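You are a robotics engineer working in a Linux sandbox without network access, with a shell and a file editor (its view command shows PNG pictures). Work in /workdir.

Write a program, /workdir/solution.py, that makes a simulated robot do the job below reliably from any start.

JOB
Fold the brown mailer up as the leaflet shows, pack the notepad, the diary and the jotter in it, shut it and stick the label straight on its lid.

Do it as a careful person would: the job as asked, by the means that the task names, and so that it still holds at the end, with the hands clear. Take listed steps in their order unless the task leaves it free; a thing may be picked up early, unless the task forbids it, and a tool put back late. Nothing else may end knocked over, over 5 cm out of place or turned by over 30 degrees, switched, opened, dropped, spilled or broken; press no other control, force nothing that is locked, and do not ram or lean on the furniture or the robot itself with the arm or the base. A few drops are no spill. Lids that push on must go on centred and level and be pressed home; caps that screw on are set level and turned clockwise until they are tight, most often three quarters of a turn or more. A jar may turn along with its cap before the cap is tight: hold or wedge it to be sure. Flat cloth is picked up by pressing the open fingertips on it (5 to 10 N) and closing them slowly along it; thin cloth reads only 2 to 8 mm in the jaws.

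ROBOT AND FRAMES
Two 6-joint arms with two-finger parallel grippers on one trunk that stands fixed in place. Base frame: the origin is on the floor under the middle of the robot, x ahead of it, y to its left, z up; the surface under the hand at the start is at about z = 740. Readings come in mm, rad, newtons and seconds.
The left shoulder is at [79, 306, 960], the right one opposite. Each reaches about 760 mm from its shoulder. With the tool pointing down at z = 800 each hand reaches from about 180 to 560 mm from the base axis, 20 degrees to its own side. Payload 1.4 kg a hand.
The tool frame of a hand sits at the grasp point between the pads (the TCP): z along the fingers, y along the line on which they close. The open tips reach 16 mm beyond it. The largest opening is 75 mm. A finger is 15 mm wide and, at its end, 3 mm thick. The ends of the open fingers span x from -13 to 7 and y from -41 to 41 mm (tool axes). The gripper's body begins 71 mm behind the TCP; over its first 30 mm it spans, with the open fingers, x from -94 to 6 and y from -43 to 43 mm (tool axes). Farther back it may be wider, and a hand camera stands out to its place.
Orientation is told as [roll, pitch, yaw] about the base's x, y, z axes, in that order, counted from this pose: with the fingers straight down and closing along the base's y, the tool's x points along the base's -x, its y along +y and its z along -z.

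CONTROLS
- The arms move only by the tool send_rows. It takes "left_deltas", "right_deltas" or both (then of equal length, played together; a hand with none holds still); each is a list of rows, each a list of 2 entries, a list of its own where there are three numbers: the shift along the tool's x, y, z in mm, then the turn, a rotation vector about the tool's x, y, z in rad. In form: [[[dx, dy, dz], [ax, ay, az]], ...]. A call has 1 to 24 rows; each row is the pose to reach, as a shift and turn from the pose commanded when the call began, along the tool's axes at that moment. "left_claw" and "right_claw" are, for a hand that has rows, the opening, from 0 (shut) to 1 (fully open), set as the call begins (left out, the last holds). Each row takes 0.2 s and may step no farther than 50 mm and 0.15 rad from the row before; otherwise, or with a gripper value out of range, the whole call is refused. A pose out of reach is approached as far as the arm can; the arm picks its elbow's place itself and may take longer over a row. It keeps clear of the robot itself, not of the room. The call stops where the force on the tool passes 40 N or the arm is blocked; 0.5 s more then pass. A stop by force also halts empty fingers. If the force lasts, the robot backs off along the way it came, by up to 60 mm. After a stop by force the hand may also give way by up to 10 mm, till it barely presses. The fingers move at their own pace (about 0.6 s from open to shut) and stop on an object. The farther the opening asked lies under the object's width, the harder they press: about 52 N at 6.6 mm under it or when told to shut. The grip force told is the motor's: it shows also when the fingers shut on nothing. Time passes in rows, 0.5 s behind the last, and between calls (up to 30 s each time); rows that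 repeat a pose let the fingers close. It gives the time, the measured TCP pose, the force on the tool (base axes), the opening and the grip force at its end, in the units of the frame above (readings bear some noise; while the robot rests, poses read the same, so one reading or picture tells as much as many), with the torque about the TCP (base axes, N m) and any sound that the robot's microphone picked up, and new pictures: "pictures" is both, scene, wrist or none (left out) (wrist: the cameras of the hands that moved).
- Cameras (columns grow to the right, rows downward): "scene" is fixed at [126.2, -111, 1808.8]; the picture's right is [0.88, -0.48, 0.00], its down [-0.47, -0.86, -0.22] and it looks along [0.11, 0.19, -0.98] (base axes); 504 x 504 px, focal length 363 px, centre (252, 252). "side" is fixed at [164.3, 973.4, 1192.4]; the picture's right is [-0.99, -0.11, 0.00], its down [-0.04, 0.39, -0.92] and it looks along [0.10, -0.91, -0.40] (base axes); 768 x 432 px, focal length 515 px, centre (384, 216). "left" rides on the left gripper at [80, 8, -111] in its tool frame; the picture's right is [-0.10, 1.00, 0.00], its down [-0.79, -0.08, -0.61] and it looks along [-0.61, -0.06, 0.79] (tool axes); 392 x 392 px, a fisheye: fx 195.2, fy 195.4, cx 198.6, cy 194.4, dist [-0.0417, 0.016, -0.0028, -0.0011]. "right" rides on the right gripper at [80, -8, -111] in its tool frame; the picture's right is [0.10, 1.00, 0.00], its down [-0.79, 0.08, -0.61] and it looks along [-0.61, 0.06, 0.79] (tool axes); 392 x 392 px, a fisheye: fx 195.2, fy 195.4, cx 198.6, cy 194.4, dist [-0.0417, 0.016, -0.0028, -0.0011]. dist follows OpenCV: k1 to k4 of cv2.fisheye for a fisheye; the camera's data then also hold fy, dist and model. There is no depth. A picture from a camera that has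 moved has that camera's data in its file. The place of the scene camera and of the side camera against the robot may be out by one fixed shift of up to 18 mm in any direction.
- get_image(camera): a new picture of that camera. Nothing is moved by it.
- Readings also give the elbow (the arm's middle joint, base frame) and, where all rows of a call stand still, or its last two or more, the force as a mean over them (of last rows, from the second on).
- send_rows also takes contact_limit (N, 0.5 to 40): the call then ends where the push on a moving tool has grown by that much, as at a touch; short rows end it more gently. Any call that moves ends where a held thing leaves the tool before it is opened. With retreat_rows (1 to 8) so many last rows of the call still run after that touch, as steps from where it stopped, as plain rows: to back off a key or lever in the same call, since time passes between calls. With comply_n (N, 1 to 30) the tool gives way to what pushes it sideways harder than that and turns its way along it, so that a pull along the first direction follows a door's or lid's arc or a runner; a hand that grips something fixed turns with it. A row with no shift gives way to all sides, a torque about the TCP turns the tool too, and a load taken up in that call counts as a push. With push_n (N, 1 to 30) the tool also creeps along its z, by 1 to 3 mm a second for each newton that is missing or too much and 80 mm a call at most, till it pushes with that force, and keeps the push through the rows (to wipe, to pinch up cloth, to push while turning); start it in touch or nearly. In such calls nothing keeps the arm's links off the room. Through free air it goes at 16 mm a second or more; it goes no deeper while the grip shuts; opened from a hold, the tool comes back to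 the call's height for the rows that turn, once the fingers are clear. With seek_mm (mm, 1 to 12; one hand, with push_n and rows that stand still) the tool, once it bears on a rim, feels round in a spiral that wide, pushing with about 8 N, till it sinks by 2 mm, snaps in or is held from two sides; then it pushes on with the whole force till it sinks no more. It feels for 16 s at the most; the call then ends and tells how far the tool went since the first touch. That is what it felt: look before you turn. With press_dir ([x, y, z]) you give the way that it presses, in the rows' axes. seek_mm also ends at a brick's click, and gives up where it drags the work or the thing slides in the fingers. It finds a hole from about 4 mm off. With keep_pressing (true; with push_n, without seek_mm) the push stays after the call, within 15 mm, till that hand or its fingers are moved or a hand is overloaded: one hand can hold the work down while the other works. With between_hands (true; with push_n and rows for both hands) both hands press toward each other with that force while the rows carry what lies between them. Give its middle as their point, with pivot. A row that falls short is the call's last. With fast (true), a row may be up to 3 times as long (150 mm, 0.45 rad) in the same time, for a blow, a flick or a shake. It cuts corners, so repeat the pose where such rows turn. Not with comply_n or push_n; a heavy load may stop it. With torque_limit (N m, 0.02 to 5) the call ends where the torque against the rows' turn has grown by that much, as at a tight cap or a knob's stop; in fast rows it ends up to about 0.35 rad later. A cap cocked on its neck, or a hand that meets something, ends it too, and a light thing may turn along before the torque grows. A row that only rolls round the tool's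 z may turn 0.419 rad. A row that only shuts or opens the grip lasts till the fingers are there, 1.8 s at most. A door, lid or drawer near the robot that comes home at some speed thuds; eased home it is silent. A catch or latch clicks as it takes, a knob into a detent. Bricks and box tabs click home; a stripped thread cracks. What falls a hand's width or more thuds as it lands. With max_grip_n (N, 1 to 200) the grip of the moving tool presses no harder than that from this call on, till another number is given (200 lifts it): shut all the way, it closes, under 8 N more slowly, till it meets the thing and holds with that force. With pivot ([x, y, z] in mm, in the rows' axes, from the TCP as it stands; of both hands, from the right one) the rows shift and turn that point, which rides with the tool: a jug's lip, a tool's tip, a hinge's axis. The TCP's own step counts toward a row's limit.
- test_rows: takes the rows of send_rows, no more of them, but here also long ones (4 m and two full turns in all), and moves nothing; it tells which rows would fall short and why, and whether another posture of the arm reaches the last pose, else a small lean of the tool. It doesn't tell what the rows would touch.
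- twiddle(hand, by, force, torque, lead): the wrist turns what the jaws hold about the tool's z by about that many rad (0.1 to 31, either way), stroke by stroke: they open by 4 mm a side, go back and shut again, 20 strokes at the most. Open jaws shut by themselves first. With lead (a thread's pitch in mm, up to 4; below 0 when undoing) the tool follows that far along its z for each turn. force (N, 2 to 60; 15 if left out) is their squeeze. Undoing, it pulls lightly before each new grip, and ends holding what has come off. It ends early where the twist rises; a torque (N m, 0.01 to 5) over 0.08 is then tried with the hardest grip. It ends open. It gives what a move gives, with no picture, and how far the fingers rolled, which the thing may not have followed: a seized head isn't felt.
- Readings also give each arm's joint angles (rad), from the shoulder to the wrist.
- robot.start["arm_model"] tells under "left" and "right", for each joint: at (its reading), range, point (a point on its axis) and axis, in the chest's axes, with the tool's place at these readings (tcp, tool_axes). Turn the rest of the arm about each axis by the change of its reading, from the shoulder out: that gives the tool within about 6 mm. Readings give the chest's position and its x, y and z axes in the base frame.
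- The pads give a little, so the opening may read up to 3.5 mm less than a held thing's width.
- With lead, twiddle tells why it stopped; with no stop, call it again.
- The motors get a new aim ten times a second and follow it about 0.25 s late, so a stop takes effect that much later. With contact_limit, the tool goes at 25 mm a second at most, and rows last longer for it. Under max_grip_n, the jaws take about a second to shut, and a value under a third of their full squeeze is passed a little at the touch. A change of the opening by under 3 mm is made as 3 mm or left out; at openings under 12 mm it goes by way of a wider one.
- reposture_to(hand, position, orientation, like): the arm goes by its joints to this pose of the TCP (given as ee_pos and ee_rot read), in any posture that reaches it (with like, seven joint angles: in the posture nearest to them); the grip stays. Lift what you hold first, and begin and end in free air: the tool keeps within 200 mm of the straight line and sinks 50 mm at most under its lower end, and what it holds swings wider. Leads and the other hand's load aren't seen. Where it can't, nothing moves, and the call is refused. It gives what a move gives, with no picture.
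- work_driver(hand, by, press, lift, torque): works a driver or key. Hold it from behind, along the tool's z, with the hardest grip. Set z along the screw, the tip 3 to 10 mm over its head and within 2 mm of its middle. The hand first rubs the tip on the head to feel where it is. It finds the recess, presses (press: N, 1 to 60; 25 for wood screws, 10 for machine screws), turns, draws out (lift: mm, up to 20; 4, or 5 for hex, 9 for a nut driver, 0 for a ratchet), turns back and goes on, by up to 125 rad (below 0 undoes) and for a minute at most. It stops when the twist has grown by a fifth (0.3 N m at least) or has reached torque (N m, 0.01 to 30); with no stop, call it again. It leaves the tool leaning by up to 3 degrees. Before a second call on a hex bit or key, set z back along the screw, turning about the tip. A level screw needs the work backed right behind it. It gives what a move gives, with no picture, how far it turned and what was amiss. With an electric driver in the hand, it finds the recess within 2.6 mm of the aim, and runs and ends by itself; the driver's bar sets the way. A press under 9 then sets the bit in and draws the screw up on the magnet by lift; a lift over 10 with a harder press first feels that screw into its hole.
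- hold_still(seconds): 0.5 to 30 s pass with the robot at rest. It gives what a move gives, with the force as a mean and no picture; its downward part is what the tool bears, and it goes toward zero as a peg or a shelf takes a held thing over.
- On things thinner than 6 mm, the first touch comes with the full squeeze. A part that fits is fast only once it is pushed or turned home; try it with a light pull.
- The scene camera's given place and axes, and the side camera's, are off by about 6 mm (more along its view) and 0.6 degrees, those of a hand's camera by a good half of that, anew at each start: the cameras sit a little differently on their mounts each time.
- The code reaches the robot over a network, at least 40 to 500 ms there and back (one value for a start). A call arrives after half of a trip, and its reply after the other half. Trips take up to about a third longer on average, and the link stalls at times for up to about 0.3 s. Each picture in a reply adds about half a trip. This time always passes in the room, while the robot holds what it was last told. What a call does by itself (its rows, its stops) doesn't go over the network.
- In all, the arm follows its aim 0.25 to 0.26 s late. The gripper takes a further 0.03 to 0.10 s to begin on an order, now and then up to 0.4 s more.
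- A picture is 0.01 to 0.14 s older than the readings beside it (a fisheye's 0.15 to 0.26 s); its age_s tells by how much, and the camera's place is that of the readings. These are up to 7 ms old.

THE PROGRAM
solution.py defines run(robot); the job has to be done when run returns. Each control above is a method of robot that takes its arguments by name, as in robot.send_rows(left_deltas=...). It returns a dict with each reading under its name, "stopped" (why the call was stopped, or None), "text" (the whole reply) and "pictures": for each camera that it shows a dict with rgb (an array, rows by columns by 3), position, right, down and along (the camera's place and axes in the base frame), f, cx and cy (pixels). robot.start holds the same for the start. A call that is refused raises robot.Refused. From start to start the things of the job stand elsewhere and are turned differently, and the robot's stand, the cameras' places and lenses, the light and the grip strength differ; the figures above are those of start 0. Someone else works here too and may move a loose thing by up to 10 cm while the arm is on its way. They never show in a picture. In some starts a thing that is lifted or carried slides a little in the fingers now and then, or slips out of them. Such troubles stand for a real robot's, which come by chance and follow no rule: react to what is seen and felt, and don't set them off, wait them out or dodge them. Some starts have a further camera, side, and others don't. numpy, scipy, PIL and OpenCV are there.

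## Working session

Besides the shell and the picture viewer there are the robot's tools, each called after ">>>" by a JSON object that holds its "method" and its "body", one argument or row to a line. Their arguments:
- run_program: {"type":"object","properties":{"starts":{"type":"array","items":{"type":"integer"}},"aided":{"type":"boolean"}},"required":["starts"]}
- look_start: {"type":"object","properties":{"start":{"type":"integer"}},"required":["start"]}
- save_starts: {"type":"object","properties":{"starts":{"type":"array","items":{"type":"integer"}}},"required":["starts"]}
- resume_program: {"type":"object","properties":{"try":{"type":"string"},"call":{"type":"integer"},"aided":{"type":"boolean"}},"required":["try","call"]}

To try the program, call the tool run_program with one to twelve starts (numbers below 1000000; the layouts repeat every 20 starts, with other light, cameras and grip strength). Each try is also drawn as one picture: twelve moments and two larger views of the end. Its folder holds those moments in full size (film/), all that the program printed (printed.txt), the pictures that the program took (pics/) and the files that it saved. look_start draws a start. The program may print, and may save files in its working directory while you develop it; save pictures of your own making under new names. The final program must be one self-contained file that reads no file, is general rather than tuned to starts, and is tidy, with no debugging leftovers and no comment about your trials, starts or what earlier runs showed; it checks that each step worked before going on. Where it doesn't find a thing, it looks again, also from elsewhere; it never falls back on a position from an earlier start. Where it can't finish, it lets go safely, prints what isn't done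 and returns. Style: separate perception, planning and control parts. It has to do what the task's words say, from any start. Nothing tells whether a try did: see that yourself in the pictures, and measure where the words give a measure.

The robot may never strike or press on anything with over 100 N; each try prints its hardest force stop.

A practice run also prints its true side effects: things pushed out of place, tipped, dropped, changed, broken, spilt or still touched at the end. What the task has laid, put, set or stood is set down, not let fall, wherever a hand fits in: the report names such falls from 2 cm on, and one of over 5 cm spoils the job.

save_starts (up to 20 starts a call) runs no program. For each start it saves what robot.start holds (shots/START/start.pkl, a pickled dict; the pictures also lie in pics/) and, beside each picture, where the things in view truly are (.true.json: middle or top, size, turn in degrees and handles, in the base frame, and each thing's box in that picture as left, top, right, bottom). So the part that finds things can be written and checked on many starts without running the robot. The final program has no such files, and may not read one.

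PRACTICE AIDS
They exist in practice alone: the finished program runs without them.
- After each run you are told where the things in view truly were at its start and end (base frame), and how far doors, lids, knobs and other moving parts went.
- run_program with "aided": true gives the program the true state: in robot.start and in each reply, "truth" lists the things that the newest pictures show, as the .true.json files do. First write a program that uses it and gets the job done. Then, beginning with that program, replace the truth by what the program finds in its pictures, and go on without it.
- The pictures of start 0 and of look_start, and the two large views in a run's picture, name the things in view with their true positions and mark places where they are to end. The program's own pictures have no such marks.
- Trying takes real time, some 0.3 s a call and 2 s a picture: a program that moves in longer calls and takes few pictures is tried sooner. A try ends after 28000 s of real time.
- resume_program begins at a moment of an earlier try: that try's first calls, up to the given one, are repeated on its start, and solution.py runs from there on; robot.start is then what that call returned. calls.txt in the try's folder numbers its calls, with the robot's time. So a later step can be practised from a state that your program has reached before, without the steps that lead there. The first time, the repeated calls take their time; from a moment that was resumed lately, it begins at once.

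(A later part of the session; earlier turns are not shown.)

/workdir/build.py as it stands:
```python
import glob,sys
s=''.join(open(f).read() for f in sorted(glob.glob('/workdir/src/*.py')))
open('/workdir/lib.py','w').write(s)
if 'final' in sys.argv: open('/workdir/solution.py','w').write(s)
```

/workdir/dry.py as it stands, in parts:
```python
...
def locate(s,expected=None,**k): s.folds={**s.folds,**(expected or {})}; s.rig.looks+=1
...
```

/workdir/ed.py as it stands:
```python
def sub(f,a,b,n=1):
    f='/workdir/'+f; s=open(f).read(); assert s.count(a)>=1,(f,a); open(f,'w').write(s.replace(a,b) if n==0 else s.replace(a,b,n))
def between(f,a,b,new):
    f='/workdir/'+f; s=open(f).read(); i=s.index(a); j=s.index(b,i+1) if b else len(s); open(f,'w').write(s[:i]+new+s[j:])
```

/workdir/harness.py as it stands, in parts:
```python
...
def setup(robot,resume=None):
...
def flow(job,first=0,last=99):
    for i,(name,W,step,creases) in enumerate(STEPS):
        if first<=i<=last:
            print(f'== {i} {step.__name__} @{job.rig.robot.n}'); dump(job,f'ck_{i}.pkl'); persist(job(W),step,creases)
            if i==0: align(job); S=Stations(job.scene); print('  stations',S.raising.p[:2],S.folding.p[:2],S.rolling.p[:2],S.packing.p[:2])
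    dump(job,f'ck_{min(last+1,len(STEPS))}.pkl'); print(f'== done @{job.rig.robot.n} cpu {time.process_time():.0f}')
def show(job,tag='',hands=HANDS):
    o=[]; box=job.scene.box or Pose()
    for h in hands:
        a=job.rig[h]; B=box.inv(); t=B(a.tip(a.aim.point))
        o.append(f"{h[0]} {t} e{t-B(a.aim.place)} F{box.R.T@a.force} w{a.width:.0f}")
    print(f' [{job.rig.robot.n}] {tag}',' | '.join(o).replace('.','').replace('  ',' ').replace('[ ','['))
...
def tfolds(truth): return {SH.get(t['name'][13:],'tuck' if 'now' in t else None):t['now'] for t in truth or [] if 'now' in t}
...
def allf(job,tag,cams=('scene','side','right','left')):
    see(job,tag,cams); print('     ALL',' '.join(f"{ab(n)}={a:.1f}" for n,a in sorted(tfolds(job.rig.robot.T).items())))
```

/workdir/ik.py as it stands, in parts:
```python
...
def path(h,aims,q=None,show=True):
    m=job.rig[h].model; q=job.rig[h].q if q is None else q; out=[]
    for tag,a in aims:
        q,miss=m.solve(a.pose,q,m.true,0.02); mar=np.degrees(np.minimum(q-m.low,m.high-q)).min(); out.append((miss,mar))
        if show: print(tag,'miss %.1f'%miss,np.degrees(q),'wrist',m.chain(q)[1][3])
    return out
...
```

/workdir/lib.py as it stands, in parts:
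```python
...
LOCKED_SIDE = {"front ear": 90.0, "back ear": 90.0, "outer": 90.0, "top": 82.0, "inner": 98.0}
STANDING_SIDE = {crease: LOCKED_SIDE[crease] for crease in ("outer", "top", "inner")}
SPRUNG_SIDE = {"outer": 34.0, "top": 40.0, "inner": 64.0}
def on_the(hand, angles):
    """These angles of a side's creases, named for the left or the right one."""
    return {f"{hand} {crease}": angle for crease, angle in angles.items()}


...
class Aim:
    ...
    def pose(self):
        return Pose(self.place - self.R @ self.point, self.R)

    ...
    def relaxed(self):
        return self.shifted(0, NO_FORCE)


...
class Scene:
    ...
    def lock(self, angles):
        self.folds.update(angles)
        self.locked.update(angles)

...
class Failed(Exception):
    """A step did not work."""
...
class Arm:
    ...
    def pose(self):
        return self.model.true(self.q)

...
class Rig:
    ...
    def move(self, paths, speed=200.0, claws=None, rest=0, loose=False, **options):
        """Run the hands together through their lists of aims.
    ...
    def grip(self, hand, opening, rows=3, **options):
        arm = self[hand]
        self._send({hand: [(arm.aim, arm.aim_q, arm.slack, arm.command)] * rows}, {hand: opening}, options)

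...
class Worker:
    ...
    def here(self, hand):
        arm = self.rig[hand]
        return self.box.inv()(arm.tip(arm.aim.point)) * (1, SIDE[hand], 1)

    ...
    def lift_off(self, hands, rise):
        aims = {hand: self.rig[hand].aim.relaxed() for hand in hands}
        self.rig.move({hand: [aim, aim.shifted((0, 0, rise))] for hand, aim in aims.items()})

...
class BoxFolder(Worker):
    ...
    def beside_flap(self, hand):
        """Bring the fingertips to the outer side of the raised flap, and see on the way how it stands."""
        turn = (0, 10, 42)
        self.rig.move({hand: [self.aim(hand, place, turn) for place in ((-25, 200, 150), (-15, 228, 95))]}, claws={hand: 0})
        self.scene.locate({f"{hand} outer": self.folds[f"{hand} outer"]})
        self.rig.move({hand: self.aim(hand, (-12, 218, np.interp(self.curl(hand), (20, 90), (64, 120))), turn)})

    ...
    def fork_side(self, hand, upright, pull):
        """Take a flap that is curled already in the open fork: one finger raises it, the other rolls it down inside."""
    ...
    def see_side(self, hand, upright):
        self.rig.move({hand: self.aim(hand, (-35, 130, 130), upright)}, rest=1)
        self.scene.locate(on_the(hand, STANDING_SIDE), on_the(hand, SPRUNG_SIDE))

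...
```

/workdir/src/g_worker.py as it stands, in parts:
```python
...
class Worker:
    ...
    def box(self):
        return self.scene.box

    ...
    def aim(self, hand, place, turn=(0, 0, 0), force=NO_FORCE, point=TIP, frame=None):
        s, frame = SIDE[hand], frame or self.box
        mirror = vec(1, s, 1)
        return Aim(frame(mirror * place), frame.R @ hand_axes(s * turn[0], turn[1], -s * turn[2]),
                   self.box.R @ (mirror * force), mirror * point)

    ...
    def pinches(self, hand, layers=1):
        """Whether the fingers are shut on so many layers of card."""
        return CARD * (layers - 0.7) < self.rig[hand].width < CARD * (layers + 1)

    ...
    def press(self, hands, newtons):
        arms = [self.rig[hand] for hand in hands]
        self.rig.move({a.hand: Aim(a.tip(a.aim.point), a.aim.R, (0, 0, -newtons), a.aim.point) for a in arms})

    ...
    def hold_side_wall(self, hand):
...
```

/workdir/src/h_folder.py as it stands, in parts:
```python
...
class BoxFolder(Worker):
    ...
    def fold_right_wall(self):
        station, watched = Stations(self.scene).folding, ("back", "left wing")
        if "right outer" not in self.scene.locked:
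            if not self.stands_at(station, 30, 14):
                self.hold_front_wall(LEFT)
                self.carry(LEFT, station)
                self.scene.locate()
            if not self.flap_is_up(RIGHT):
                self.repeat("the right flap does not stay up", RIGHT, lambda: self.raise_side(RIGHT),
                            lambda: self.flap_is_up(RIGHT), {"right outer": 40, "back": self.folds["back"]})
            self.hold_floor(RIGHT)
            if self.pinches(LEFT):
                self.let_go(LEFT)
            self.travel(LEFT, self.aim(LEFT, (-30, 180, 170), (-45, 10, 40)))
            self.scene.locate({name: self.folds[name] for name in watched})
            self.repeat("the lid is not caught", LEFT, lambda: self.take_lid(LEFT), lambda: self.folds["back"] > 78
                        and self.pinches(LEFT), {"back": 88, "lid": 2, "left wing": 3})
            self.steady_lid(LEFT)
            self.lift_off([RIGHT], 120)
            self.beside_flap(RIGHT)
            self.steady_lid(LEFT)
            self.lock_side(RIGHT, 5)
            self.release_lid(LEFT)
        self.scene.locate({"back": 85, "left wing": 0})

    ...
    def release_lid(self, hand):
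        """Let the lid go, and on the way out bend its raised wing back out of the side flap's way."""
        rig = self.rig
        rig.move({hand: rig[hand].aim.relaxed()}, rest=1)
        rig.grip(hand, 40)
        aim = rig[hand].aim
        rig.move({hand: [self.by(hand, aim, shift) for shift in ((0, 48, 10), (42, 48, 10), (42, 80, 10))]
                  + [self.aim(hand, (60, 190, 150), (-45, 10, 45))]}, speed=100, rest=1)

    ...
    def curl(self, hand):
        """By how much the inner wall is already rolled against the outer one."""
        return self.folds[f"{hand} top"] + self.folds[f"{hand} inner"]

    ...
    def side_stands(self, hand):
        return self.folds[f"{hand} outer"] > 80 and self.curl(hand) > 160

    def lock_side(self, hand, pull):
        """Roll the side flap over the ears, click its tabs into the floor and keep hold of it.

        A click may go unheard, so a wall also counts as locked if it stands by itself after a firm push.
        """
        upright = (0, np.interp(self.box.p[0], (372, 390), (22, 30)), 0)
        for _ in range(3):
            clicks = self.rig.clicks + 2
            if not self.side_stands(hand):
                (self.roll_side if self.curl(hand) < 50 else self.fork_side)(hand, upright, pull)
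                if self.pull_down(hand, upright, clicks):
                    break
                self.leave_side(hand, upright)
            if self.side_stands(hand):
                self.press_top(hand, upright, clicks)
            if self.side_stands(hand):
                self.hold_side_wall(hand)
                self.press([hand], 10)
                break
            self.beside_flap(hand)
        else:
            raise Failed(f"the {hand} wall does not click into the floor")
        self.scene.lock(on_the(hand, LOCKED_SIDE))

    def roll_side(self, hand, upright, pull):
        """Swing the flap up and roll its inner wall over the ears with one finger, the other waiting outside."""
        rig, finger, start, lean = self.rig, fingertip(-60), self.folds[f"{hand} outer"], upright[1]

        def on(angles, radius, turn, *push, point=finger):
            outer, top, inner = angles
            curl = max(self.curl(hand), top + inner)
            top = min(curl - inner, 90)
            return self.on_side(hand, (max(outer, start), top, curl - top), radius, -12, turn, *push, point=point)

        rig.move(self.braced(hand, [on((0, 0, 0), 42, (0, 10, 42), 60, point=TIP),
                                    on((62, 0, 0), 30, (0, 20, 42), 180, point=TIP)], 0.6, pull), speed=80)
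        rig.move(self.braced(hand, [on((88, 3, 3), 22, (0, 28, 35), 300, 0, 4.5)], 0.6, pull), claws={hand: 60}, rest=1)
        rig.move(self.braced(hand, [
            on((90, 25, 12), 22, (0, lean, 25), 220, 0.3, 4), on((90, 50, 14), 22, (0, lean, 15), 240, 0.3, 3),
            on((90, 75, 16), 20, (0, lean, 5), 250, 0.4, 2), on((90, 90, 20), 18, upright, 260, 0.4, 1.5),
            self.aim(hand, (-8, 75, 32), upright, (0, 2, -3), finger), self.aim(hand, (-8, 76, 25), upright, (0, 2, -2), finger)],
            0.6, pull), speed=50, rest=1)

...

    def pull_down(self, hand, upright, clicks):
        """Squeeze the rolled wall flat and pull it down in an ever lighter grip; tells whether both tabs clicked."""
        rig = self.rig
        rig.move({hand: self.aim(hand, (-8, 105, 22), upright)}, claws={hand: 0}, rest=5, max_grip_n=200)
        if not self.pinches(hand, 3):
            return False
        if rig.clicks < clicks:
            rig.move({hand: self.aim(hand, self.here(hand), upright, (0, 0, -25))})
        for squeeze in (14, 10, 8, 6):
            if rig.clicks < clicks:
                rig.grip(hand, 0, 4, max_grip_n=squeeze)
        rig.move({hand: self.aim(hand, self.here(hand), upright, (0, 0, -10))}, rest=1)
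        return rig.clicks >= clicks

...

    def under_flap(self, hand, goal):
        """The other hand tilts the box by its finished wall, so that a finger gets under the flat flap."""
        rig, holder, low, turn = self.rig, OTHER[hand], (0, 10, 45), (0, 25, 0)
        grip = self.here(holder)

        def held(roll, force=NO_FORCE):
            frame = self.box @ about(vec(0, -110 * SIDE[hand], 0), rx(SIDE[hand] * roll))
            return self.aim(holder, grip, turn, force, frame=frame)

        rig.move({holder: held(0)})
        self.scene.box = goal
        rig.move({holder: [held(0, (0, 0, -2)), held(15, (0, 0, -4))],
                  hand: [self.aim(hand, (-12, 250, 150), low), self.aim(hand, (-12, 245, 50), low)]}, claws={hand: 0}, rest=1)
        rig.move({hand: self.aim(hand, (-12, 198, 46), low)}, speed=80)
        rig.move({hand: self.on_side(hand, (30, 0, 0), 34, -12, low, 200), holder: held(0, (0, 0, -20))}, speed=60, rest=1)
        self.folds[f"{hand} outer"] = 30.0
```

```bash
cd /workdir && ./lg 154 | cut -c1-200
```

```text
#### 154_start77
resumed at 268 off 0.4
 [273] loc see_side (383,155,2) Ri=66 Ro=40 Rt=39 THINKS Lw=16 Ri=58 Rt=48
Rbe=90 Rfe=90 Ri=58 Ro=39 Rt=48 Rw=0
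 [277] loc beside_flap (383,155,2) THINKS Lw=16 Ri=56 Rt=49
 [279] fork_side l [58 79 102] e[-11 4 -8] F[4 -0 19] w2 | r [-12 -149 20] e[-0 -1 1] F[-2 -1 2] w75
 [281] fork_side (383,155,2) Ri=74 Ro=46 Rt=43
 [282] fork_side l [58 77 102] e[-11 3 -7] F[1 4 19] w2 | r [-8 -108 53] e[4 3 7] F[-4 -10 4] w75
 [284] fork_side (383,155,2) Rbe=91 Rfe=91 Ri=66 Ro=90 Rt=39
 [285] fork_side l [58 77 102] e[-11 3 -7] F[3 4 20] w2 | r [-11 -109 47] e[1 3 2] F[-1 -3 4] w41
 [287] fork_side (382,155,2) Rw=-4
 [288] fork_side l [58 78 102] e[-11 3 -8] F[3 3 20] w2 | r [-12 -109 24] e[0 2 -2] F[1 -1 4] w41
 [290] fork_side (382,155,2) Ri=88 Rt=53 Rw=-1
 [291] pull_down l [58 78 102] e[-11 3 -8] F[2 4 19] w2 | r [-9 -107 20] e[-1 -2 -2] F[1 3 -0] w8
 [292] pull_down l [58 78 102] e[-11 3 -8] F[2 3 18] w2 | r [-14 -110 14] e[-5 -2 -6] F[3 3 19] w8
 [293] pull_down l [58 78 102] e[-11 3 -8] F[2 3 19] w2 | r [-14 -109 15] e[-5 -2 -5] F[0 1 18] w9
 [294] pull_down l [58 78 102] e[-11 3 -8] F[3 4 19] w2 | r [-14 -109 14] e[-5 -2 -6] F[-0 1 17] w9
 [295] pull_down l [58 77 102] e[-11 3 -8] F[3 3 19] w2 | r [-14 -109 14] e[-5 -2 -6] F[0 1 19] w9
 [296] pull_down l [57 77 102] e[-12 3 -8] F[3 2 19] w2 | r [-17 -110 1] e[-8 -3 -19] F[2 3 12] w9
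 [297] pull_down l [57 77 102] e[-12 3 -8] F[3 3 19] w2 | r [-16 -107 2] e[1 3 1] F[2 1 13] w9
 [298] press l [57 77 102] e[-12 3 -8] F[2 2 18] w2 | r [-15 -106 4] e[1 1 2] F[-3 -6 4] w9
 [299] leave_side l [57 77 102] e[-12 3 -8] F[2 3 19] w2 | r [-15 -116 4] e[1 -9 3] F[-2 -3 6] w31
 [300] leave_side l [57 77 102] e[-12 3 -8] F[4 3 19] w2 | r [-25 -106 74] e[-3 -3 -4] F[1 1 -2] w31
 [301] see_side l [57 77 102] e[-12 3 -8] F[3 2 19] w2 | r [-37 -131 130] e[-2 -1 -0] F[4 5 0] w31
 [304] loc see_side (382,154,2) Ri=69 Rt=39 THINKS Lw=15
 [305] beside_flap l [57 78 102] e[-12 3 -8] F[3 3 19] w2 | r [-18 -228 94] e[-3 -0 -1] F[-1 1 3] w0
 [308] loc beside_flap (382,154,2) Ro=52 THINKS Lw=15
 [309] beside_flap l [58 78 102] e[-12 3 -8] F[2 2 18] w2 | r [-16 -217 118] e[-4 1 -2] F[4 -0 -2] w0
 [310] fork_side l [58 78 102] e[-12 3 -8] F[3 2 18] w2 | r [-11 -145 26] e[1 -1 -1] F[-3 -3 2] w75
 [312] fork_side (382,154,2)
 [313] fork_side l [59 78 102] e[-12 3 -7] F[2 3 18] w2 | r [-8 -109 53] e[4 3 7] F[-3 -8 3] w75
 [315] fork_side (382,154,2) Ro=90
 [316] fork_side l [59 78 102] e[-12 2 -7] F[2 2 19] w2 | r [-11 -103 54] e[1 8 9] F[1 -2 4] w60
 [318] fork_side (381,154,2)
 [319] fork_side l [59 78 102] e[-11 3 -7] F[1 2 19] w2 | r [-12 -111 23] e[-0 1 -3] F[-0 -4 4] w40
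 [321] fork_side (381,154,2) Ri=90 Rt=52
 [322] pull_down l [59 78 102] e[-11 3 -7] F[1 1 19] w2 | r [-10 -107 19] e[-2 -2 -3] F[3 2 0] w8
 [323] pull_down l [59 78 102] e[-11 3 -7] F[0 1 19] w2 | r [-15 -111 12] e[-6 -4 -6] F[2 4 20] w8
 [324] pull_down l [59 78 102] e[-11 3 -7] F[2 1 18] w2 | r [-15 -111 12] e[-5 -4 -6] F[0 3 20] w9
 [325] pull_down l [59 78 102] e[-11 3 -7] F[1 2 20] w2 | r [-14 -110 11] e[-4 -2 -8] F[1 2 17] w9
 [326] pull_down l [59 78 102] e[-11 3 -7] F[1 2 19] w2 | r [-14 -110 11] e[-4 -2 -8] F[0 2 17] w9
 [327] pull_down l [59 78 102] e[-11 2 -7] F[1 2 19] w2 | r [-16 -110 1] e[-7 -3 -18] F[-0 2 13] w9
 [328] pull_down l [59 78 102] e[-11 3 -7] F[1 1 19] w2 | r [-16 -107 2] e[1 3 1] F[0 2 14] w9
 [329] press l [59 78 102] e[-11 2 -7] F[1 1 19] w2 | r [-15 -107 4] e[1 0 2] F[-5 -7 4] w9
 [330] leave_side l [59 78 102] e[-11 3 -7] F[2 2 20] w2 | r [-15 -116 4] e[1 -9 3] F[-4 -6 5] w31
 [331] leave_side l [58 77 102] e[-12 2 -7] F[1 2 20] w2 | r [-23 -106 76] e[-1 -3 -2] F[0 0 -2] w31
 [332] see_side l [58 77 102] e[-12 2 -7] F[2 2 19] w2 | r [-36 -130 131] e[-1 0 1] F[3 4 -0] w31
 [335] loc see_side (381,153,2) Ri=70 Rt=39 THINKS Lw=15
 [336] beside_flap l [58 79 102] e[-12 2 -7] F[2 1 19] w2 | r [-15 -228 91] e[0 -0 -4] F[-0 0 1] w1
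 [339] loc beside_flap (381,153,2) Ro=52 THINKS Lw=15
 [340] beside_flap l [59 78 102] e[-12 2 -7] F[1 0 20] w2 | r [-12 -219 118] e[-0 -1 -2] F[2 0 -2] w1
 [341] fork_side l [59 78 102] e[-12 2 -7] F[2 1 18] w2 | r [-14 -146 26] e[-2 -2 -1] F[-2 -3 2] w74
 [343] fork_side (380,153,2)
 [344] fork_side l [58 77 102] e[-14 1 -8] F[4 5 20] w2 | r [-12 -109 53] e[0 2 7] F[-5 -9 3] w75
 [346] fork_side (380,153,2) Ro=90
 [347] fork_side l [58 77 101] e[-13 1 -8] F[4 4 20] w2 | r [-13 -107 49] e[-1 5 4] F[1 -1 1] w48
 [349] fork_side (379,154,1)
 [350] fork_side l [59 78 102] e[-12 2 -7] F[3 2 20] w2 | r [-15 -111 21] e[-3 0 -4] F[-1 -3 3] w40
 [352] fork_side (379,154,1) Ri=93 Rt=52
 [353] pull_down l [59 78 102] e[-12 2 -7] F[2 1 19] w2 | r [-11 -108 19] e[-3 -3 -3] F[1 5 0] w8
 [354] pull_down l [59 78 102] e[-12 2 -8] F[1 1 19] w2 | r [-17 -111 12] e[-6 -3 -7] F[2 3 20] w8
 [355] pull_down l [59 78 102] e[-12 2 -8] F[2 1 19] w2 | r [-17 -111 12] e[-6 -3 -6] F[0 3 20] w9
 [356] pull_down l [59 78 102] e[-12 2 -8] F[1 1 20] w2 | r [-16 -110 12] e[-5 -2 -7] F[0 2 18] w9
 [357] pull_down l [59 78 102] e[-12 2 -8] F[2 1 20] w2 | r [-16 -110 12] e[-5 -2 -7] F[1 0 17] w9
 [358] pull_down l [59 77 102] e[-12 2 -8] F[2 1 19] w2 | r [-18 -111 1] e[-7 -3 -18] F[2 2 12] w9
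 [359] pull_down l [59 77 102] e[-12 2 -8] F[2 1 20] w2 | r [-17 -108 2] e[1 3 1] F[1 2 13] w9
 [360] press l [59 77 102] e[-12 2 -8] F[2 1 20] w2 | r [-17 -107 3] e[1 1 2] F[-3 -6 4] w9
 [361] leave_side l [59 77 102] e[-12 2 -8] F[2 1 20] w2 | r [-17 -116 4] e[1 -8 3] F[-1 -3 5] w31
 [362] leave_side l [59 77 102] e[-13 2 -8] F[2 0 20] w2 | r [-23 -106 74] e[-1 -3 -4] F[1 -0 -2] w31
 [363] see_side l [59 77 102] e[-12 2 -7] F[2 1 20] w2 | r [-36 -134 126] e[-1 -4 -4] F[2 5 0] w31
 [366] loc see_side (379,153,2) Ri=71 Ro=52 Rt=39 THINKS Lw=15 Ri=58
 [367] beside_flap l [58 79 102] e[-13 2 -7] F[3 0 19] w2 | r [-15 -229 95] e[-0 -1 0] F[-1 1 2] w0
 [370] loc beside_flap (379,153,2) THINKS Lw=15 Ri=58
 [371] beside_flap l [60 78 102] e[-13 2 -7] F[2 2 20] w2 | r [-13 -217 119] e[-1 1 -1] F[-0 -0 -3] w0
EXC Failed the right wall does not click into the floor [('lock_side', 2033)]
 [371] at exc l [60 78 102] e[-13 2 -7] F[2 2 20] w2 | r [-13 -217 119] e[-1 1 -1] F[-0 -0 -3] w0
 [375] exc (379,153,2)
END
```

```bash
cd /workdir && grep -n "" runs/154_start77/calls.txt | sed -n '1,3p;20,30p' | cut -c1-200; cat > solution.py <<'E'
import sys; sys.path.insert(0,'/workdir'); from harness import *
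def a(job,tag):
    show(job,tag,(R,)); rec=job.rig.robot; rec.T=[]; rec.get_image(camera='scene'); rec.get_image(camera='left'); f=tfolds(rec.T)
    Z=job.scene.box.R.T@job.rig[R].pose.R[:,2]
    print('       ',[f.get('right '+k) for k in ('outer','top','inner')],'tilt',round(np.degrees(np.arctan2(Z[1],-Z[2]))))
@guard
def run(robot):
    job=setup(robot,('148_start77',268))
    w=job(BoxFolder); rig=job.rig; hand=R
    upright = (0, np.interp(w.box.p[0], (372, 390), (22, 30)), 0)
    w.lift_off([hand],20); w.see_side(hand,upright)
    w.beside_flap(hand)
    w.fork_side(hand,upright,5)
    rig.move({hand: w.aim(hand, (-8, 105, 22), upright)}, claws={hand: 0}, rest=5, max_grip_n=200); a(job,'pinch')
    rig.move({hand: w.aim(hand, w.here(hand), upright, (0, 0, -18))}); a(job,'pull')
    at=job.scene.box.inv()(rig[hand].aim.place)*(1,-1,1)
    for tilt in (-8,-16):
        rig.move({hand: w.aim(hand, at, (0,upright[1],tilt), (0, 0, -18))},rest=1); a(job,f'tilt{tilt}')
    for sq in (25,16,12,9):
        rig.grip(hand,0,4,max_grip_n=sq); a(job,f'sq{sq}')
E
```

```text
1:1 2.5 s send_rows
2:2 2.7 s get_image
3:3 2.9 s get_image
20:20 26.1 s send_rows
21:21 26.2 s get_image
22:22 26.4 s get_image
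23:23 29.6 s send_rows
24:24 29.8 s get_image
25:25 30.0 s get_image
26:26 33.6 s send_rows
27:27 33.7 s get_image
28:28 33.9 s get_image
29:29 38.6 s send_rows
30:30 42.0 s send_rows
```

>>> {"method": "resume_program", "body": {
  "try": "148_start77",
  "call": 268,
  "aided": true
}}

```text
start 77: the program ran to its end; ended at 459 s after 38 calls; force stops 0; side effects: order box lid is still touched; order box left dust is still touched; order box right side is still touched; order box right inner is still touched; picture: runs/155_start77/film.png
truly, at the start (base frame, mm): brown mailer middle [413.0, 83.0, 741.0], turned -108.0 degrees; notepad middle [314.0, 399.0, 748.0], turned 102.0 degrees; brown mailer inside top [416.0, 82.0, 743.0], turned -108.0 degrees; diary middle [488.0, 427.0, 748.0], turned 89.0 degrees; jotter middle [627.0, 350.0, 748.0], turned -63.0 degrees; label middle [421.0, -219.0, 815.0], turned -97.0 degrees; brown mailer left front ear middle [370.0, 235.0, 741.0], turned to -0.0 degrees (shut 90.0, open 0.0); brown mailer right front ear middle [290.0, -15.0, 741.0], turned to -0.0 degrees (shut 90.0, open 0.0); brown mailer front wall middle [329.0, 110.0, 741.0], turned to 0.0 degrees (shut 90.0, open 0.0); brown mailer right wall top middle [361.0, -78.0, 741.0], turned to 0.0 degrees (shut 90.0, open 0.0); brown mailer right outer wall middle [370.0, -47.0, 741.0], turned to 0.0 degrees (shut 90.0, open 0.0); brown mailer right inner wall middle [351.0, -108.0, 741.0], turned to 0.0 degrees (shut 90.0, open 0.0); brown mailer left outer wall middle [455.0, 214.0, 741.0], turned to 0.0 degrees (shut 90.0, open 0.0); brown mailer left wall top middle [465.0, 245.0, 741.0], turned to 0.0 degrees (shut 90.0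, open 0.0); brown mailer left inner wall middle [474.0, 275.0, 741.0], turned to 0.0 degrees (shut 90.0, open 0.0); brown mailer right back ear middle [455.0, -68.0, 741.0], turned to 0.0 degrees (shut 90.0, open 0.0)
truly, at the end (base frame, mm): brown mailer middle [389.0, 157.0, 741.0], turned -88.0 degrees; notepad middle [314.0, 431.0, 748.0], turned 103.0 degrees; brown mailer inside top [393.0, 157.0, 743.0], turned -88.0 degrees; diary middle [488.0, 427.0, 748.0], turned 89.0 degrees; jotter middle [470.0, 564.0, 748.0], turned -70.0 degrees; label middle [421.0, -219.0, 815.0], turned -97.0 degrees; brown mailer right front ear middle [359.0, 51.0, 769.0], turned to 90.0 degrees (shut 90.0, open 0.0); brown mailer right outer wall middle [392.0, 49.0, 771.0], turned to 90.4 degrees (shut 90.0, open 0.0); brown mailer right inner wall middle [392.0, 56.0, 772.0], turned to 100.0 degrees (shut 90.0, open 0.0); brown mailer left lid wing middle [443.0, 277.0, 858.0], turned to 4.5 degrees (shut 90.0, open 0.0); brown mailer right wall top middle [392.0, 53.0, 800.0], turned to 80.3 degrees (shut 90.0, open 0.0); brown mailer left back ear middle [418.0, 263.0, 769.0], turned to 89.3 degrees (shut 90.0, open 0.0); brown mailer lid middle [448.0, 159.0, 857.0], turned to -1.3 degrees (shut 90.0, open 0.0); brown mailer front wall middle [330.0, 155.0, 770.0], turned to 90.7 degrees (shut 90.0, open 0.0); brown mailer right lid wing middle [452.0, 41.0, 858.0], turned to -1.4 degrees (shut 90.0, open 0.0); brown mailer tuck flap middle [449.0, 159.0, 940.0], turned to 0.0 degrees (shut 90.0, open 0.0)
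truly, parts that move: brown mailer left front ear turns from 90 (shut) to 0 (open) degrees: -0 at the start, -0 to 88.9 on the way, 88.9 at the end; brown mailer right front ear turns from 90 (shut) to 0 (open) degrees: -0 at the start, -0 to 90.5 on the way, 90 at the end; brown mailer front wall turns from 90 (shut) to 0 (open) degrees: 0 at the start, 0 to 90.7 on the way, 90.7 at the end; brown mailer right wall top turns from 90 (shut) to 0 (open) degrees: 0 at the start, 0 to 80.3 on the way, 80.3 at the end; brown mailer right outer wall turns from 90 (shut) to 0 (open) degrees: 0 at the start, 0 to 90.5 on the way, 90.4 at the end; brown mailer right inner wall turns from 90 (shut) to 0 (open) degrees: 0 at the start, 0 to 115.8 on the way, 100 at the end; brown mailer left outer wall turns from 90 (shut) to 0 (open) degrees: 0 at the start, 0 to 0.2 on the way, 0.2 at the end; brown mailer left wall top turns from 90 (shut) to 0 (open) degrees: 0 at the start, 0 to 0 on the way, 0 at the end
```

```bash
cd /workdir && ./lg 155 | cut -c1-200
```

```text
#### 155_start77
resumed at 268 off 0.4
 [273] loc see_side (383,155,2) Ri=66 Ro=40 Rt=39 THINKS Lw=16 Ri=57 Rt=49
 [277] loc beside_flap (383,155,2) THINKS Lw=16 Ri=56 Rt=49
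 [283] pinch r [-9 -107 19] e[-1 -2 -3] F[2 4 1] w8
 [90.3, 64.8, 115.1] tilt 0
 [286] pull r [-13 -109 15] e[-4 -2 -4] F[3 5 16] w8
 [90.2, 64.0, 115.8] tilt 0
 [289] tilt-8 r [-14 -108 14] e[-5 -1 -5] F[-6 -12 17] w11
 [90.5, 72.3, 107.9] tilt -7
 [292] : heard: click, click
 [292] tilt-16 r [-14 -108 13] e[-5 -1 -6] F[-6 -13 18] w17
 [90.5, 80.2, 100.2] tilt -15
 [295] sq25 r [-14 -108 13] e[-5 -1 -6] F[-3 -10 18] w17
 [90.5, 80.3, 100.1] tilt -16
 [298] sq16 r [-14 -108 13] e[-5 -1 -6] F[-2 -7 18] w18
 [90.4, 80.3, 100.0] tilt -16
 [301] sq12 r [-14 -108 13] e[-5 -1 -6] F[1 -4 18] w18
 [90.4, 80.3, 100.0] tilt -16
 [304] sq9 r [-14 -108 13] e[-5 -1 -6] F[2 0 18] w18
 [90.4, 80.3, 100.0] tilt -16
END
```

```bash
cd /workdir && cat > /tmp/e.py <<'E'
import sys; sys.path.insert(0,'/workdir')
from ed import *
between('src/h_folder.py','    def lock_side(self, hand, pull):','    def roll_side(','''    def lock_side(self, hand, pull):
        """Roll the side flap over the ears, click its tabs into the floor and keep hold of it.

        A click may go unheard, so a wall that has been levered in also counts as locked if it then stands by itself.
        """
        upright = (0, np.interp(self.box.p[0], (372, 390), (22, 30)), 0)
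        for _ in range(3):
            clicks = self.rig.clicks + 2
            if self.side_stands(hand):
                self.hold_side_wall(hand)
            elif self.curl(hand) < 50:
                self.roll_side(hand, upright, pull)
            else:
                self.fork_side(hand, upright, pull)
            levered = self.lever_in(hand, upright, clicks)
            heard = levered and self.rig.clicks >= clicks
            if not heard:
                self.leave_side(hand, upright)
            if heard or levered and self.side_stands(hand):
                self.scene.lock(on_the(hand, LOCKED_SIDE))
                return self.hold_side_wall(hand)
            self.beside_flap(hand)
        raise Failed(f"the {hand} wall does not click into the floor")

''')
between('src/h_folder.py','    def pull_down(self, hand, upright, clicks):','    def under_flap(','''    def lever_in(self, hand, upright, clicks):
        """Squeeze the rolled wall and lean the hand over it, which shears the tabs down into their slots.

        Tells whether the wall was in the fingers.
        """
        rig = self.rig
        rig.move({hand: self.aim(hand, (-8, 105, 22), upright)}, claws={hand: 0}, rest=5, max_grip_n=200)
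        if not self.pinches(hand, 3):
            return False
        grip = self.here(hand)
        for lean in (0, -16, -23):
            if not lean or rig.clicks < clicks:
                rig.move({hand: self.aim(hand, grip, (*upright[:2], lean), (0, 0, -16))}, rest=2)
        return True

    def leave_side(self, hand, upright):
        """Let the rolled wall go without drawing its tabs up, and see whether it stands."""
        rig = self.rig
        self.press([hand], 2)
        rig.grip(hand, rig[hand].width + 18)
        rig.move({hand: [self.aim(hand, place, upright) for place in ((-8, 104, 25), (-22, 103, 78), (-35, 130, 130))]},
                 speed=100, rest=1)
        self.scene.locate(on_the(hand, STANDING_SIDE), on_the(hand, SPRUNG_SIDE))

''')
sub('src/h_folder.py','''            self.lock_side(RIGHT, 5)
''','''            self.lock_side(RIGHT, 5)
            self.press([RIGHT], 10)
''')
sub('src/g_worker.py','''            rig.move({hand: rig[hand].aim.relaxed()}, rest=1)
            rig.grip(hand, 25)
''','''            self.press([hand], 1)
            rig.grip(hand, rig[hand].width + 16)
''')
E
python3 /tmp/e.py && python3 build.py && cat > solution.py <<'E'
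import sys; sys.path.insert(0,'/workdir'); from harness import *
@guard
def run(robot):
    job=setup(robot,('148_start77',268))
    w=job(BoxFolder); rig=job.rig; hand=R
    upright = (0, np.interp(w.box.p[0], (372, 390), (22, 30)), 0)
    w.lift_off([hand],40); job.scene.locate(on_the(hand, STANDING_SIDE), on_the(hand, SPRUNG_SIDE))
    w.beside_flap(hand)
    WATCH['lever_in']=(); WATCH['hold_side_wall']=()
    w.lock_side(hand,5); w.press([R],10); allf(job,'end')
    w.release_lid(L); job.scene.locate({"back": 85, "left wing": 0})
    flow(job,7,7)
E
cat dryall; cat dry.py 2>/dev/null | head -60
```

```text
#!/bin/bash
cd /workdir; python3 dry.py 0 1 2 3 4 5 6 7 8 9 > o1 2>&1 &
python3 dry.py 10 11 12 13 14 15 16 17 18 19 > o2 2>&1; wait; cat o1 o2 | sed -E 's/\[[0-9]+ calls.*//'
"""offline dry run: ideal world, real planning + kinematics"""
import sys,pickle,inspect,time,tl,lib
from lib import *
np.set_printoptions(precision=0,suppress=True,linewidth=200)
SURV=pickle.load(open('surveys.pkl','rb'))
class Flat:
    def __init__(s,y0): s.y0=y0
    def room(s,p): return np.minimum(np.minimum(660-p[...,0],s.y0+540-p[...,1]),p[...,0]-200)
class FRobot:
    def __init__(s,st): s.start=st
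LOG=[]
def names(): return [f.function for f in inspect.stack(0)[2:] if f.function not in('move','grip','<lambda>','repeat','fold','attempt','travel','touch','hold','press','lift_off','one','<module>','<genexpr>','<listcomp>')]
def send(rig,plan,claws,options,*a):
    plan=rig._split_long_rows(plan); nm=names(); rig.calls=getattr(rig,'calls',0)+1+len(next(iter(plan.values())))//25
    for h,rows in plan.items():
        a=rig[h]
        if len(plan)==1: LAST[h]=nm[0]
        if h in claws: a.width=56 if claws[h]==0 and nm[0]=='fetch' else claws[h]
        for r in rows: LOG.append((nm,h,r,a.width,dict(rig.scene.books),rig.scene.box))
        a.aim,a.aim_q,a.slack,a.command=rows[-1]; a.q=a.aim_q
    if nm[0]=='pull_down': rig.clicks+=1
Rig._send=send
def locate(s,expected=None,**k): s.folds={**s.folds,**(expected or {})}; s.rig.looks+=1
Scene.locate=locate; Scene.look=lambda s,*c:[None]
Worker.pinches=lambda s,h,n=1:n==3 or s.rig[h].aim.force.any() and LAST.get(h) in('take_front_wall','raise_side','take_lid','pinch_lid','fold_wing') or LAST.get(h) in('catch_front_wall','take_lid')
LAST={}
def psight(s,b,among,p=None):
    if not p: s.look_at(LEFT,s.scene.books[b].p)
    return True
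Packer.sight=psight
def packed(s,b,l):
    s.rig.move({LEFT: s.in_box(0, -25, 215, 130)}); s.scene.books[b]=Pose((9999,0,0)); return True
Packer.lies_packed=packed
Labeller.sight=lambda s:s.look_at(RIGHT,s.scene.label.p)
lib.fit_label=lambda P,pose,**k:(pose,1)
Rig.can_follow=lambda *a:True
_rep=Worker.repeat
def rep(s,what,hand,act,done,expected=None,tries=3): act(); s.scene.locate(expected)
Worker.repeat=rep
def world(k,jit=None):
    T=tl.truth(k); st=tl.start(k); rig=Rig(FRobot(st)); sc=Scene(rig); rig.scene=sc; rig.looks=0
    sc.box=tl.mpose(T); sc.label=Pose(T['label']['centre'],rz(T['label']['yaw']+90)); sc.label.p[2]=815
    sc.books={b:Pose((*T[b]['centre'][:2],756),rz(T[b]['yaw'])) for b in BOOKS}
    sc.table=SURV[k][3] if k in SURV else Flat(sc.box.p[1])
    w=Worker(rig,sc)
    for h in HANDS: w.step_aside(h)
    return rig,sc
def one(k,verbose=False,only=None):
    LOG.clear(); rig,sc=world(k); S=Stations(sc); f=lambda P:f'({P.p[0]:.0f},{P.p[1]:.0f})'; b0=dict(sc.books); t0=time.time()
    out=[f'{k}: A{f(S.raising)} B{f(S.folding)} R{f(S.rolling)} P{f(S.packing)}']
    for name,W,step,_ in STEPS[1:]:
        if only and step.__name__ not in only: continue
        try: step(W(rig,sc))
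        except Failed as e:
            import traceback; out.append(f'FAIL {[t.name for t in traceback.extract_tb(e.__traceback__)][1:4]} {e}')
            for h in HANDS: rig[h].q=rig[h].model.at.copy(); rig[h].aim_q=rig[h].q.copy(); rig[h].aim=Aim(rig[h].tip(),rig[h].pose.R); rig[h].command=rig[h].model.told(rig[h].q)
        if step.__name__=='make_room': out.append('slid '+' '.join(f'{b[0]}{f(b0[b])}>{f(sc.books[b])}' for b in BOOKS if sc.books[b] is not b0[b]))
    out.append(f'end{f(sc.box)}/{sc.box.yaw:.0f}')
    F=Block(sc.feeder,FEEDER); bad={}
    def note(k,v): bad[k]=min(bad.get(k,99),v)
```

>>> {"method": "resume_program", "body": {
  "try": "148_start77",
  "call": 268,
  "aided": true
}}

```text
start 77: the program ran to its end; ended at 512 s after 63 calls; force stops 0; side effects: none; picture: runs/156_start77/film.png
truly, at the start (base frame, mm): brown mailer middle [413.0, 83.0, 741.0], turned -108.0 degrees; notepad middle [314.0, 399.0, 748.0], turned 102.0 degrees; brown mailer inside top [416.0, 82.0, 743.0], turned -108.0 degrees; diary middle [488.0, 427.0, 748.0], turned 89.0 degrees; jotter middle [627.0, 350.0, 748.0], turned -63.0 degrees; label middle [421.0, -219.0, 815.0], turned -97.0 degrees; brown mailer left front ear middle [370.0, 235.0, 741.0], turned to -0.0 degrees (shut 90.0, open 0.0); brown mailer right front ear middle [290.0, -15.0, 741.0], turned to -0.0 degrees (shut 90.0, open 0.0); brown mailer front wall middle [329.0, 110.0, 741.0], turned to 0.0 degrees (shut 90.0, open 0.0); brown mailer right wall top middle [361.0, -78.0, 741.0], turned to 0.0 degrees (shut 90.0, open 0.0); brown mailer right outer wall middle [370.0, -47.0, 741.0], turned to 0.0 degrees (shut 90.0, open 0.0); brown mailer right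 inner wall middle [351.0, -108.0, 741.0], turned to 0.0 degrees (shut 90.0, open 0.0); brown mailer left outer wall middle [455.0, 214.0, 741.0], turned to 0.0 degrees (shut 90.0, open 0.0); brown mailer left wall top middle [465.0, 245.0, 741.0], turned to 0.0 degrees (shut 90.0, open 0.0); brown mailer left inner wall middle [474.0, 275.0, 741.0], turned to 0.0 degrees (shut 90.0, open 0.0); brown mailer right back ear middle [455.0, -68.0, 741.0], turned to 0.0 degrees (shut 90.0, open 0.0)
truly, at the end (base frame, mm): brown mailer middle [374.0, 14.0, 741.0], turned -91.0 degrees; notepad middle [314.0, 431.0, 748.0], turned 103.0 degrees; brown mailer inside top [378.0, 14.0, 743.0], turned -91.0 degrees; diary middle [488.0, 427.0, 748.0], turned 89.0 degrees; jotter middle [470.0, 564.0, 748.0], turned -70.0 degrees; label middle [421.0, -219.0, 815.0], turned -97.0 degrees; brown mailer left wall top middle [375.0, 119.0, 800.0], turned to 81.8 degrees (shut 90.0, open 0.0); brown mailer left lid wing middle [437.0, 131.0, 858.0], turned to 0.6 degrees (shut 90.0, open 0.0); brown mailer left inner wall middle [375.0, 115.0, 772.0], turned to 97.4 degrees (shut 90.0, open 0.0); brown mailer left outer wall middle [376.0, 122.0, 771.0], turned to 89.6 degrees (shut 90.0, open 0.0); brown mailer left front ear middle [343.0, 120.0, 769.0], turned to 89.5 degrees (shut 90.0, open 0.0); brown mailer left back ear middle [409.0, 118.0, 770.0], turned to 89.5 degrees (shut 90.0, open 0.0); brown mailer lid middle [435.0, 13.0, 857.0], turned to -0.9 degrees (shut 90.0, open 0.0); brown mailer front wall middle [315.0, 15.0, 770.0], turned to 90.6 degrees (shut 90.0, open 0.0); brown mailer tuck flap middle [438.0, 13.0, 940.0], turned to -1.2 degrees (shut 90.0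, open 0.0); brown mailer back wall middle [433.0, 13.0, 771.0], turned to 89.1 degrees (shut 90.0, open 0.0)
truly, parts that move: brown mailer left front ear turns from 90 (shut) to 0 (open) degrees: -0 at the start, -0 to 90 on the way, 89.5 at the end; brown mailer right front ear turns from 90 (shut) to 0 (open) degrees: -0 at the start, -0 to 90.9 on the way, 89.5 at the end; brown mailer front wall turns from 90 (shut) to 0 (open) degrees: 0 at the start, 0 to 90.7 on the way, 90.6 at the end; brown mailer right wall top turns from 90 (shut) to 0 (open) degrees: 0 at the start, 0 to 80.7 on the way, 75.3 at the end; brown mailer right outer wall turns from 90 (shut) to 0 (open) degrees: 0 at the start, 0 to 90.5 on the way, 89.7 at the end; brown mailer right inner wall turns from 90 (shut) to 0 (open) degrees: 0 at the start, 0 to 116.7 on the way, 103.8 at the end; brown mailer left outer wall turns from 90 (shut) to 0 (open) degrees: 0 at the start, 0 to 90.5 on the way, 89.6 at the end; brown mailer left wall top turns from 90 (shut) to 0 (open) degrees: 0 at the start, 0 to 98 on the way, 81.8 at the end
```

```bash
cd /workdir && ./lg 156 | cut -c1-200
```

```text
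#### 156_start77
resumed at 268 off 0.4
 [272] loc (383,155,2) Ri=66 Ro=40 Rt=39 THINKS Lw=16
 [276] loc beside_flap (383,155,2) THINKS Lw=16
 [282] lever_in l [58 78 102] e[-11 4 -7] F[1 1 20] w2 | r [-9 -107 21] e[-1 -2 -1] F[2 4 -1] w8
 [283] lever_in l [58 78 102] e[-11 4 -7] F[1 1 20] w2 | r [-12 -108 17] e[-3 -1 -4] F[1 4 14] w8
 [284] lever_in/lock_side: heard: click, click
 [284] lever_in l [58 78 102] e[-11 4 -8] F[1 3 19] w2 | r [-15 -108 16] e[-5 -1 -5] F[-7 -13 15] w17
 [285] press l [57 78 102] e[-11 4 -8] F[3 4 19] w2 | r [-15 -107 19] e[-1 2 3] F[2 -2 3] w16
 [286] hold_side_wall l [57 78 102] e[-12 4 -7] F[1 2 20] w2 | r [-13 -106 21] e[1 2 6] F[1 0 1] w32
 [287] hold_side_wall l [57 78 102] e[-12 4 -7] F[3 3 20] w2 | r [-5 -106 30] e[0 -1 -0] F[3 5 -1] w32
 [288] hold_side_wall l [57 78 102] e[-12 4 -7] F[2 3 20] w2 | r [-5 -106 28] e[0 -1 -2] F[3 4 -0] w9
 [293] end (381,155,1) Ri=102 Ro=90 Rt=78
 ALL front=90.7 Lbe=89.3 Lw=4.3 lid=-1.2 Rbe=89.6 Rfe=89.6 Ri=102.5 Ro=89.9 Rt=77.8 Rw=-1.4 tuck=-1.4
 [299] loc (381,155,2) back=86 Lw=1
== 7 fold_left_wall @299
 [300] press l [59 192 149] e[1 -1 -1] F[2 0 -1] w40 | r [-3 -105 28] e[1 1 2] F[4 4 -0] w9
 [301] hold_side_wall l [59 192 149] e[1 -0 -1] F[1 0 -0] w40 | r [-4 -105 28] e[1 1 2] F[1 0 0] w25
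 [302] hold_side_wall l [59 192 149] e[1 -0 -1] F[2 1 -1] w40 | r [-5 -105 30] e[-0 -0 0] F[-0 -1 -1] w25
 [303] hold_side_wall l [59 192 149] e[1 -0 -1] F[2 1 -1] w40 | r [-6 -105 30] e[-1 -0 0] F[-1 -2 -0] w9
 [311] lever_in l [-12 105 21] e[-4 0 -1] F[-2 2 4] w8 | r [-10 -109 26] e[-4 -4 -5] F[-0 -1 20] w9
 [312] lever_in l [-15 106 19] e[-3 0 -2] F[4 -0 15] w8 | r [-10 -109 26] e[-4 -4 -5] F[-0 0 20] w9
 [313] lever_in/lock_side: heard: click, click
 [313] lever_in l [-15 108 18] e[-4 2 -3] F[-5 14 19] w16 | r [-10 -110 26] e[-4 -5 -5] F[-2 -1 19] w9
 [314] press l [-15 107 20] e[1 -0 2] F[4 6 7] w16 | r [-10 -111 26] e[-4 -5 -4] F[0 -2 20] w9
 [315] hold_side_wall l [-18 105 19] e[-3 -2 1] F[1 0 2] w32 | r [-10 -110 26] e[-4 -5 -4] F[-1 -1 21] w9
 [316] hold_side_wall l [-6 104 31] e[-1 -1 1] F[3 -2 -1] w32 | r [-10 -110 26] e[-4 -5 -4] F[-1 -0 20] w9
 [317] hold_side_wall l [-7 105 31] e[-2 0 1] F[1 -1 0] w9 | r [-10 -110 26] e[-4 -5 -4] F[-2 -0 20] w9
 [323] loc fold_left_wall (398,14,-2) Li=97 Lo=90 Lt=82
 [331] loc fold_left_wall (366,12,-1) back=89
== done @331 cpu 4
END
```

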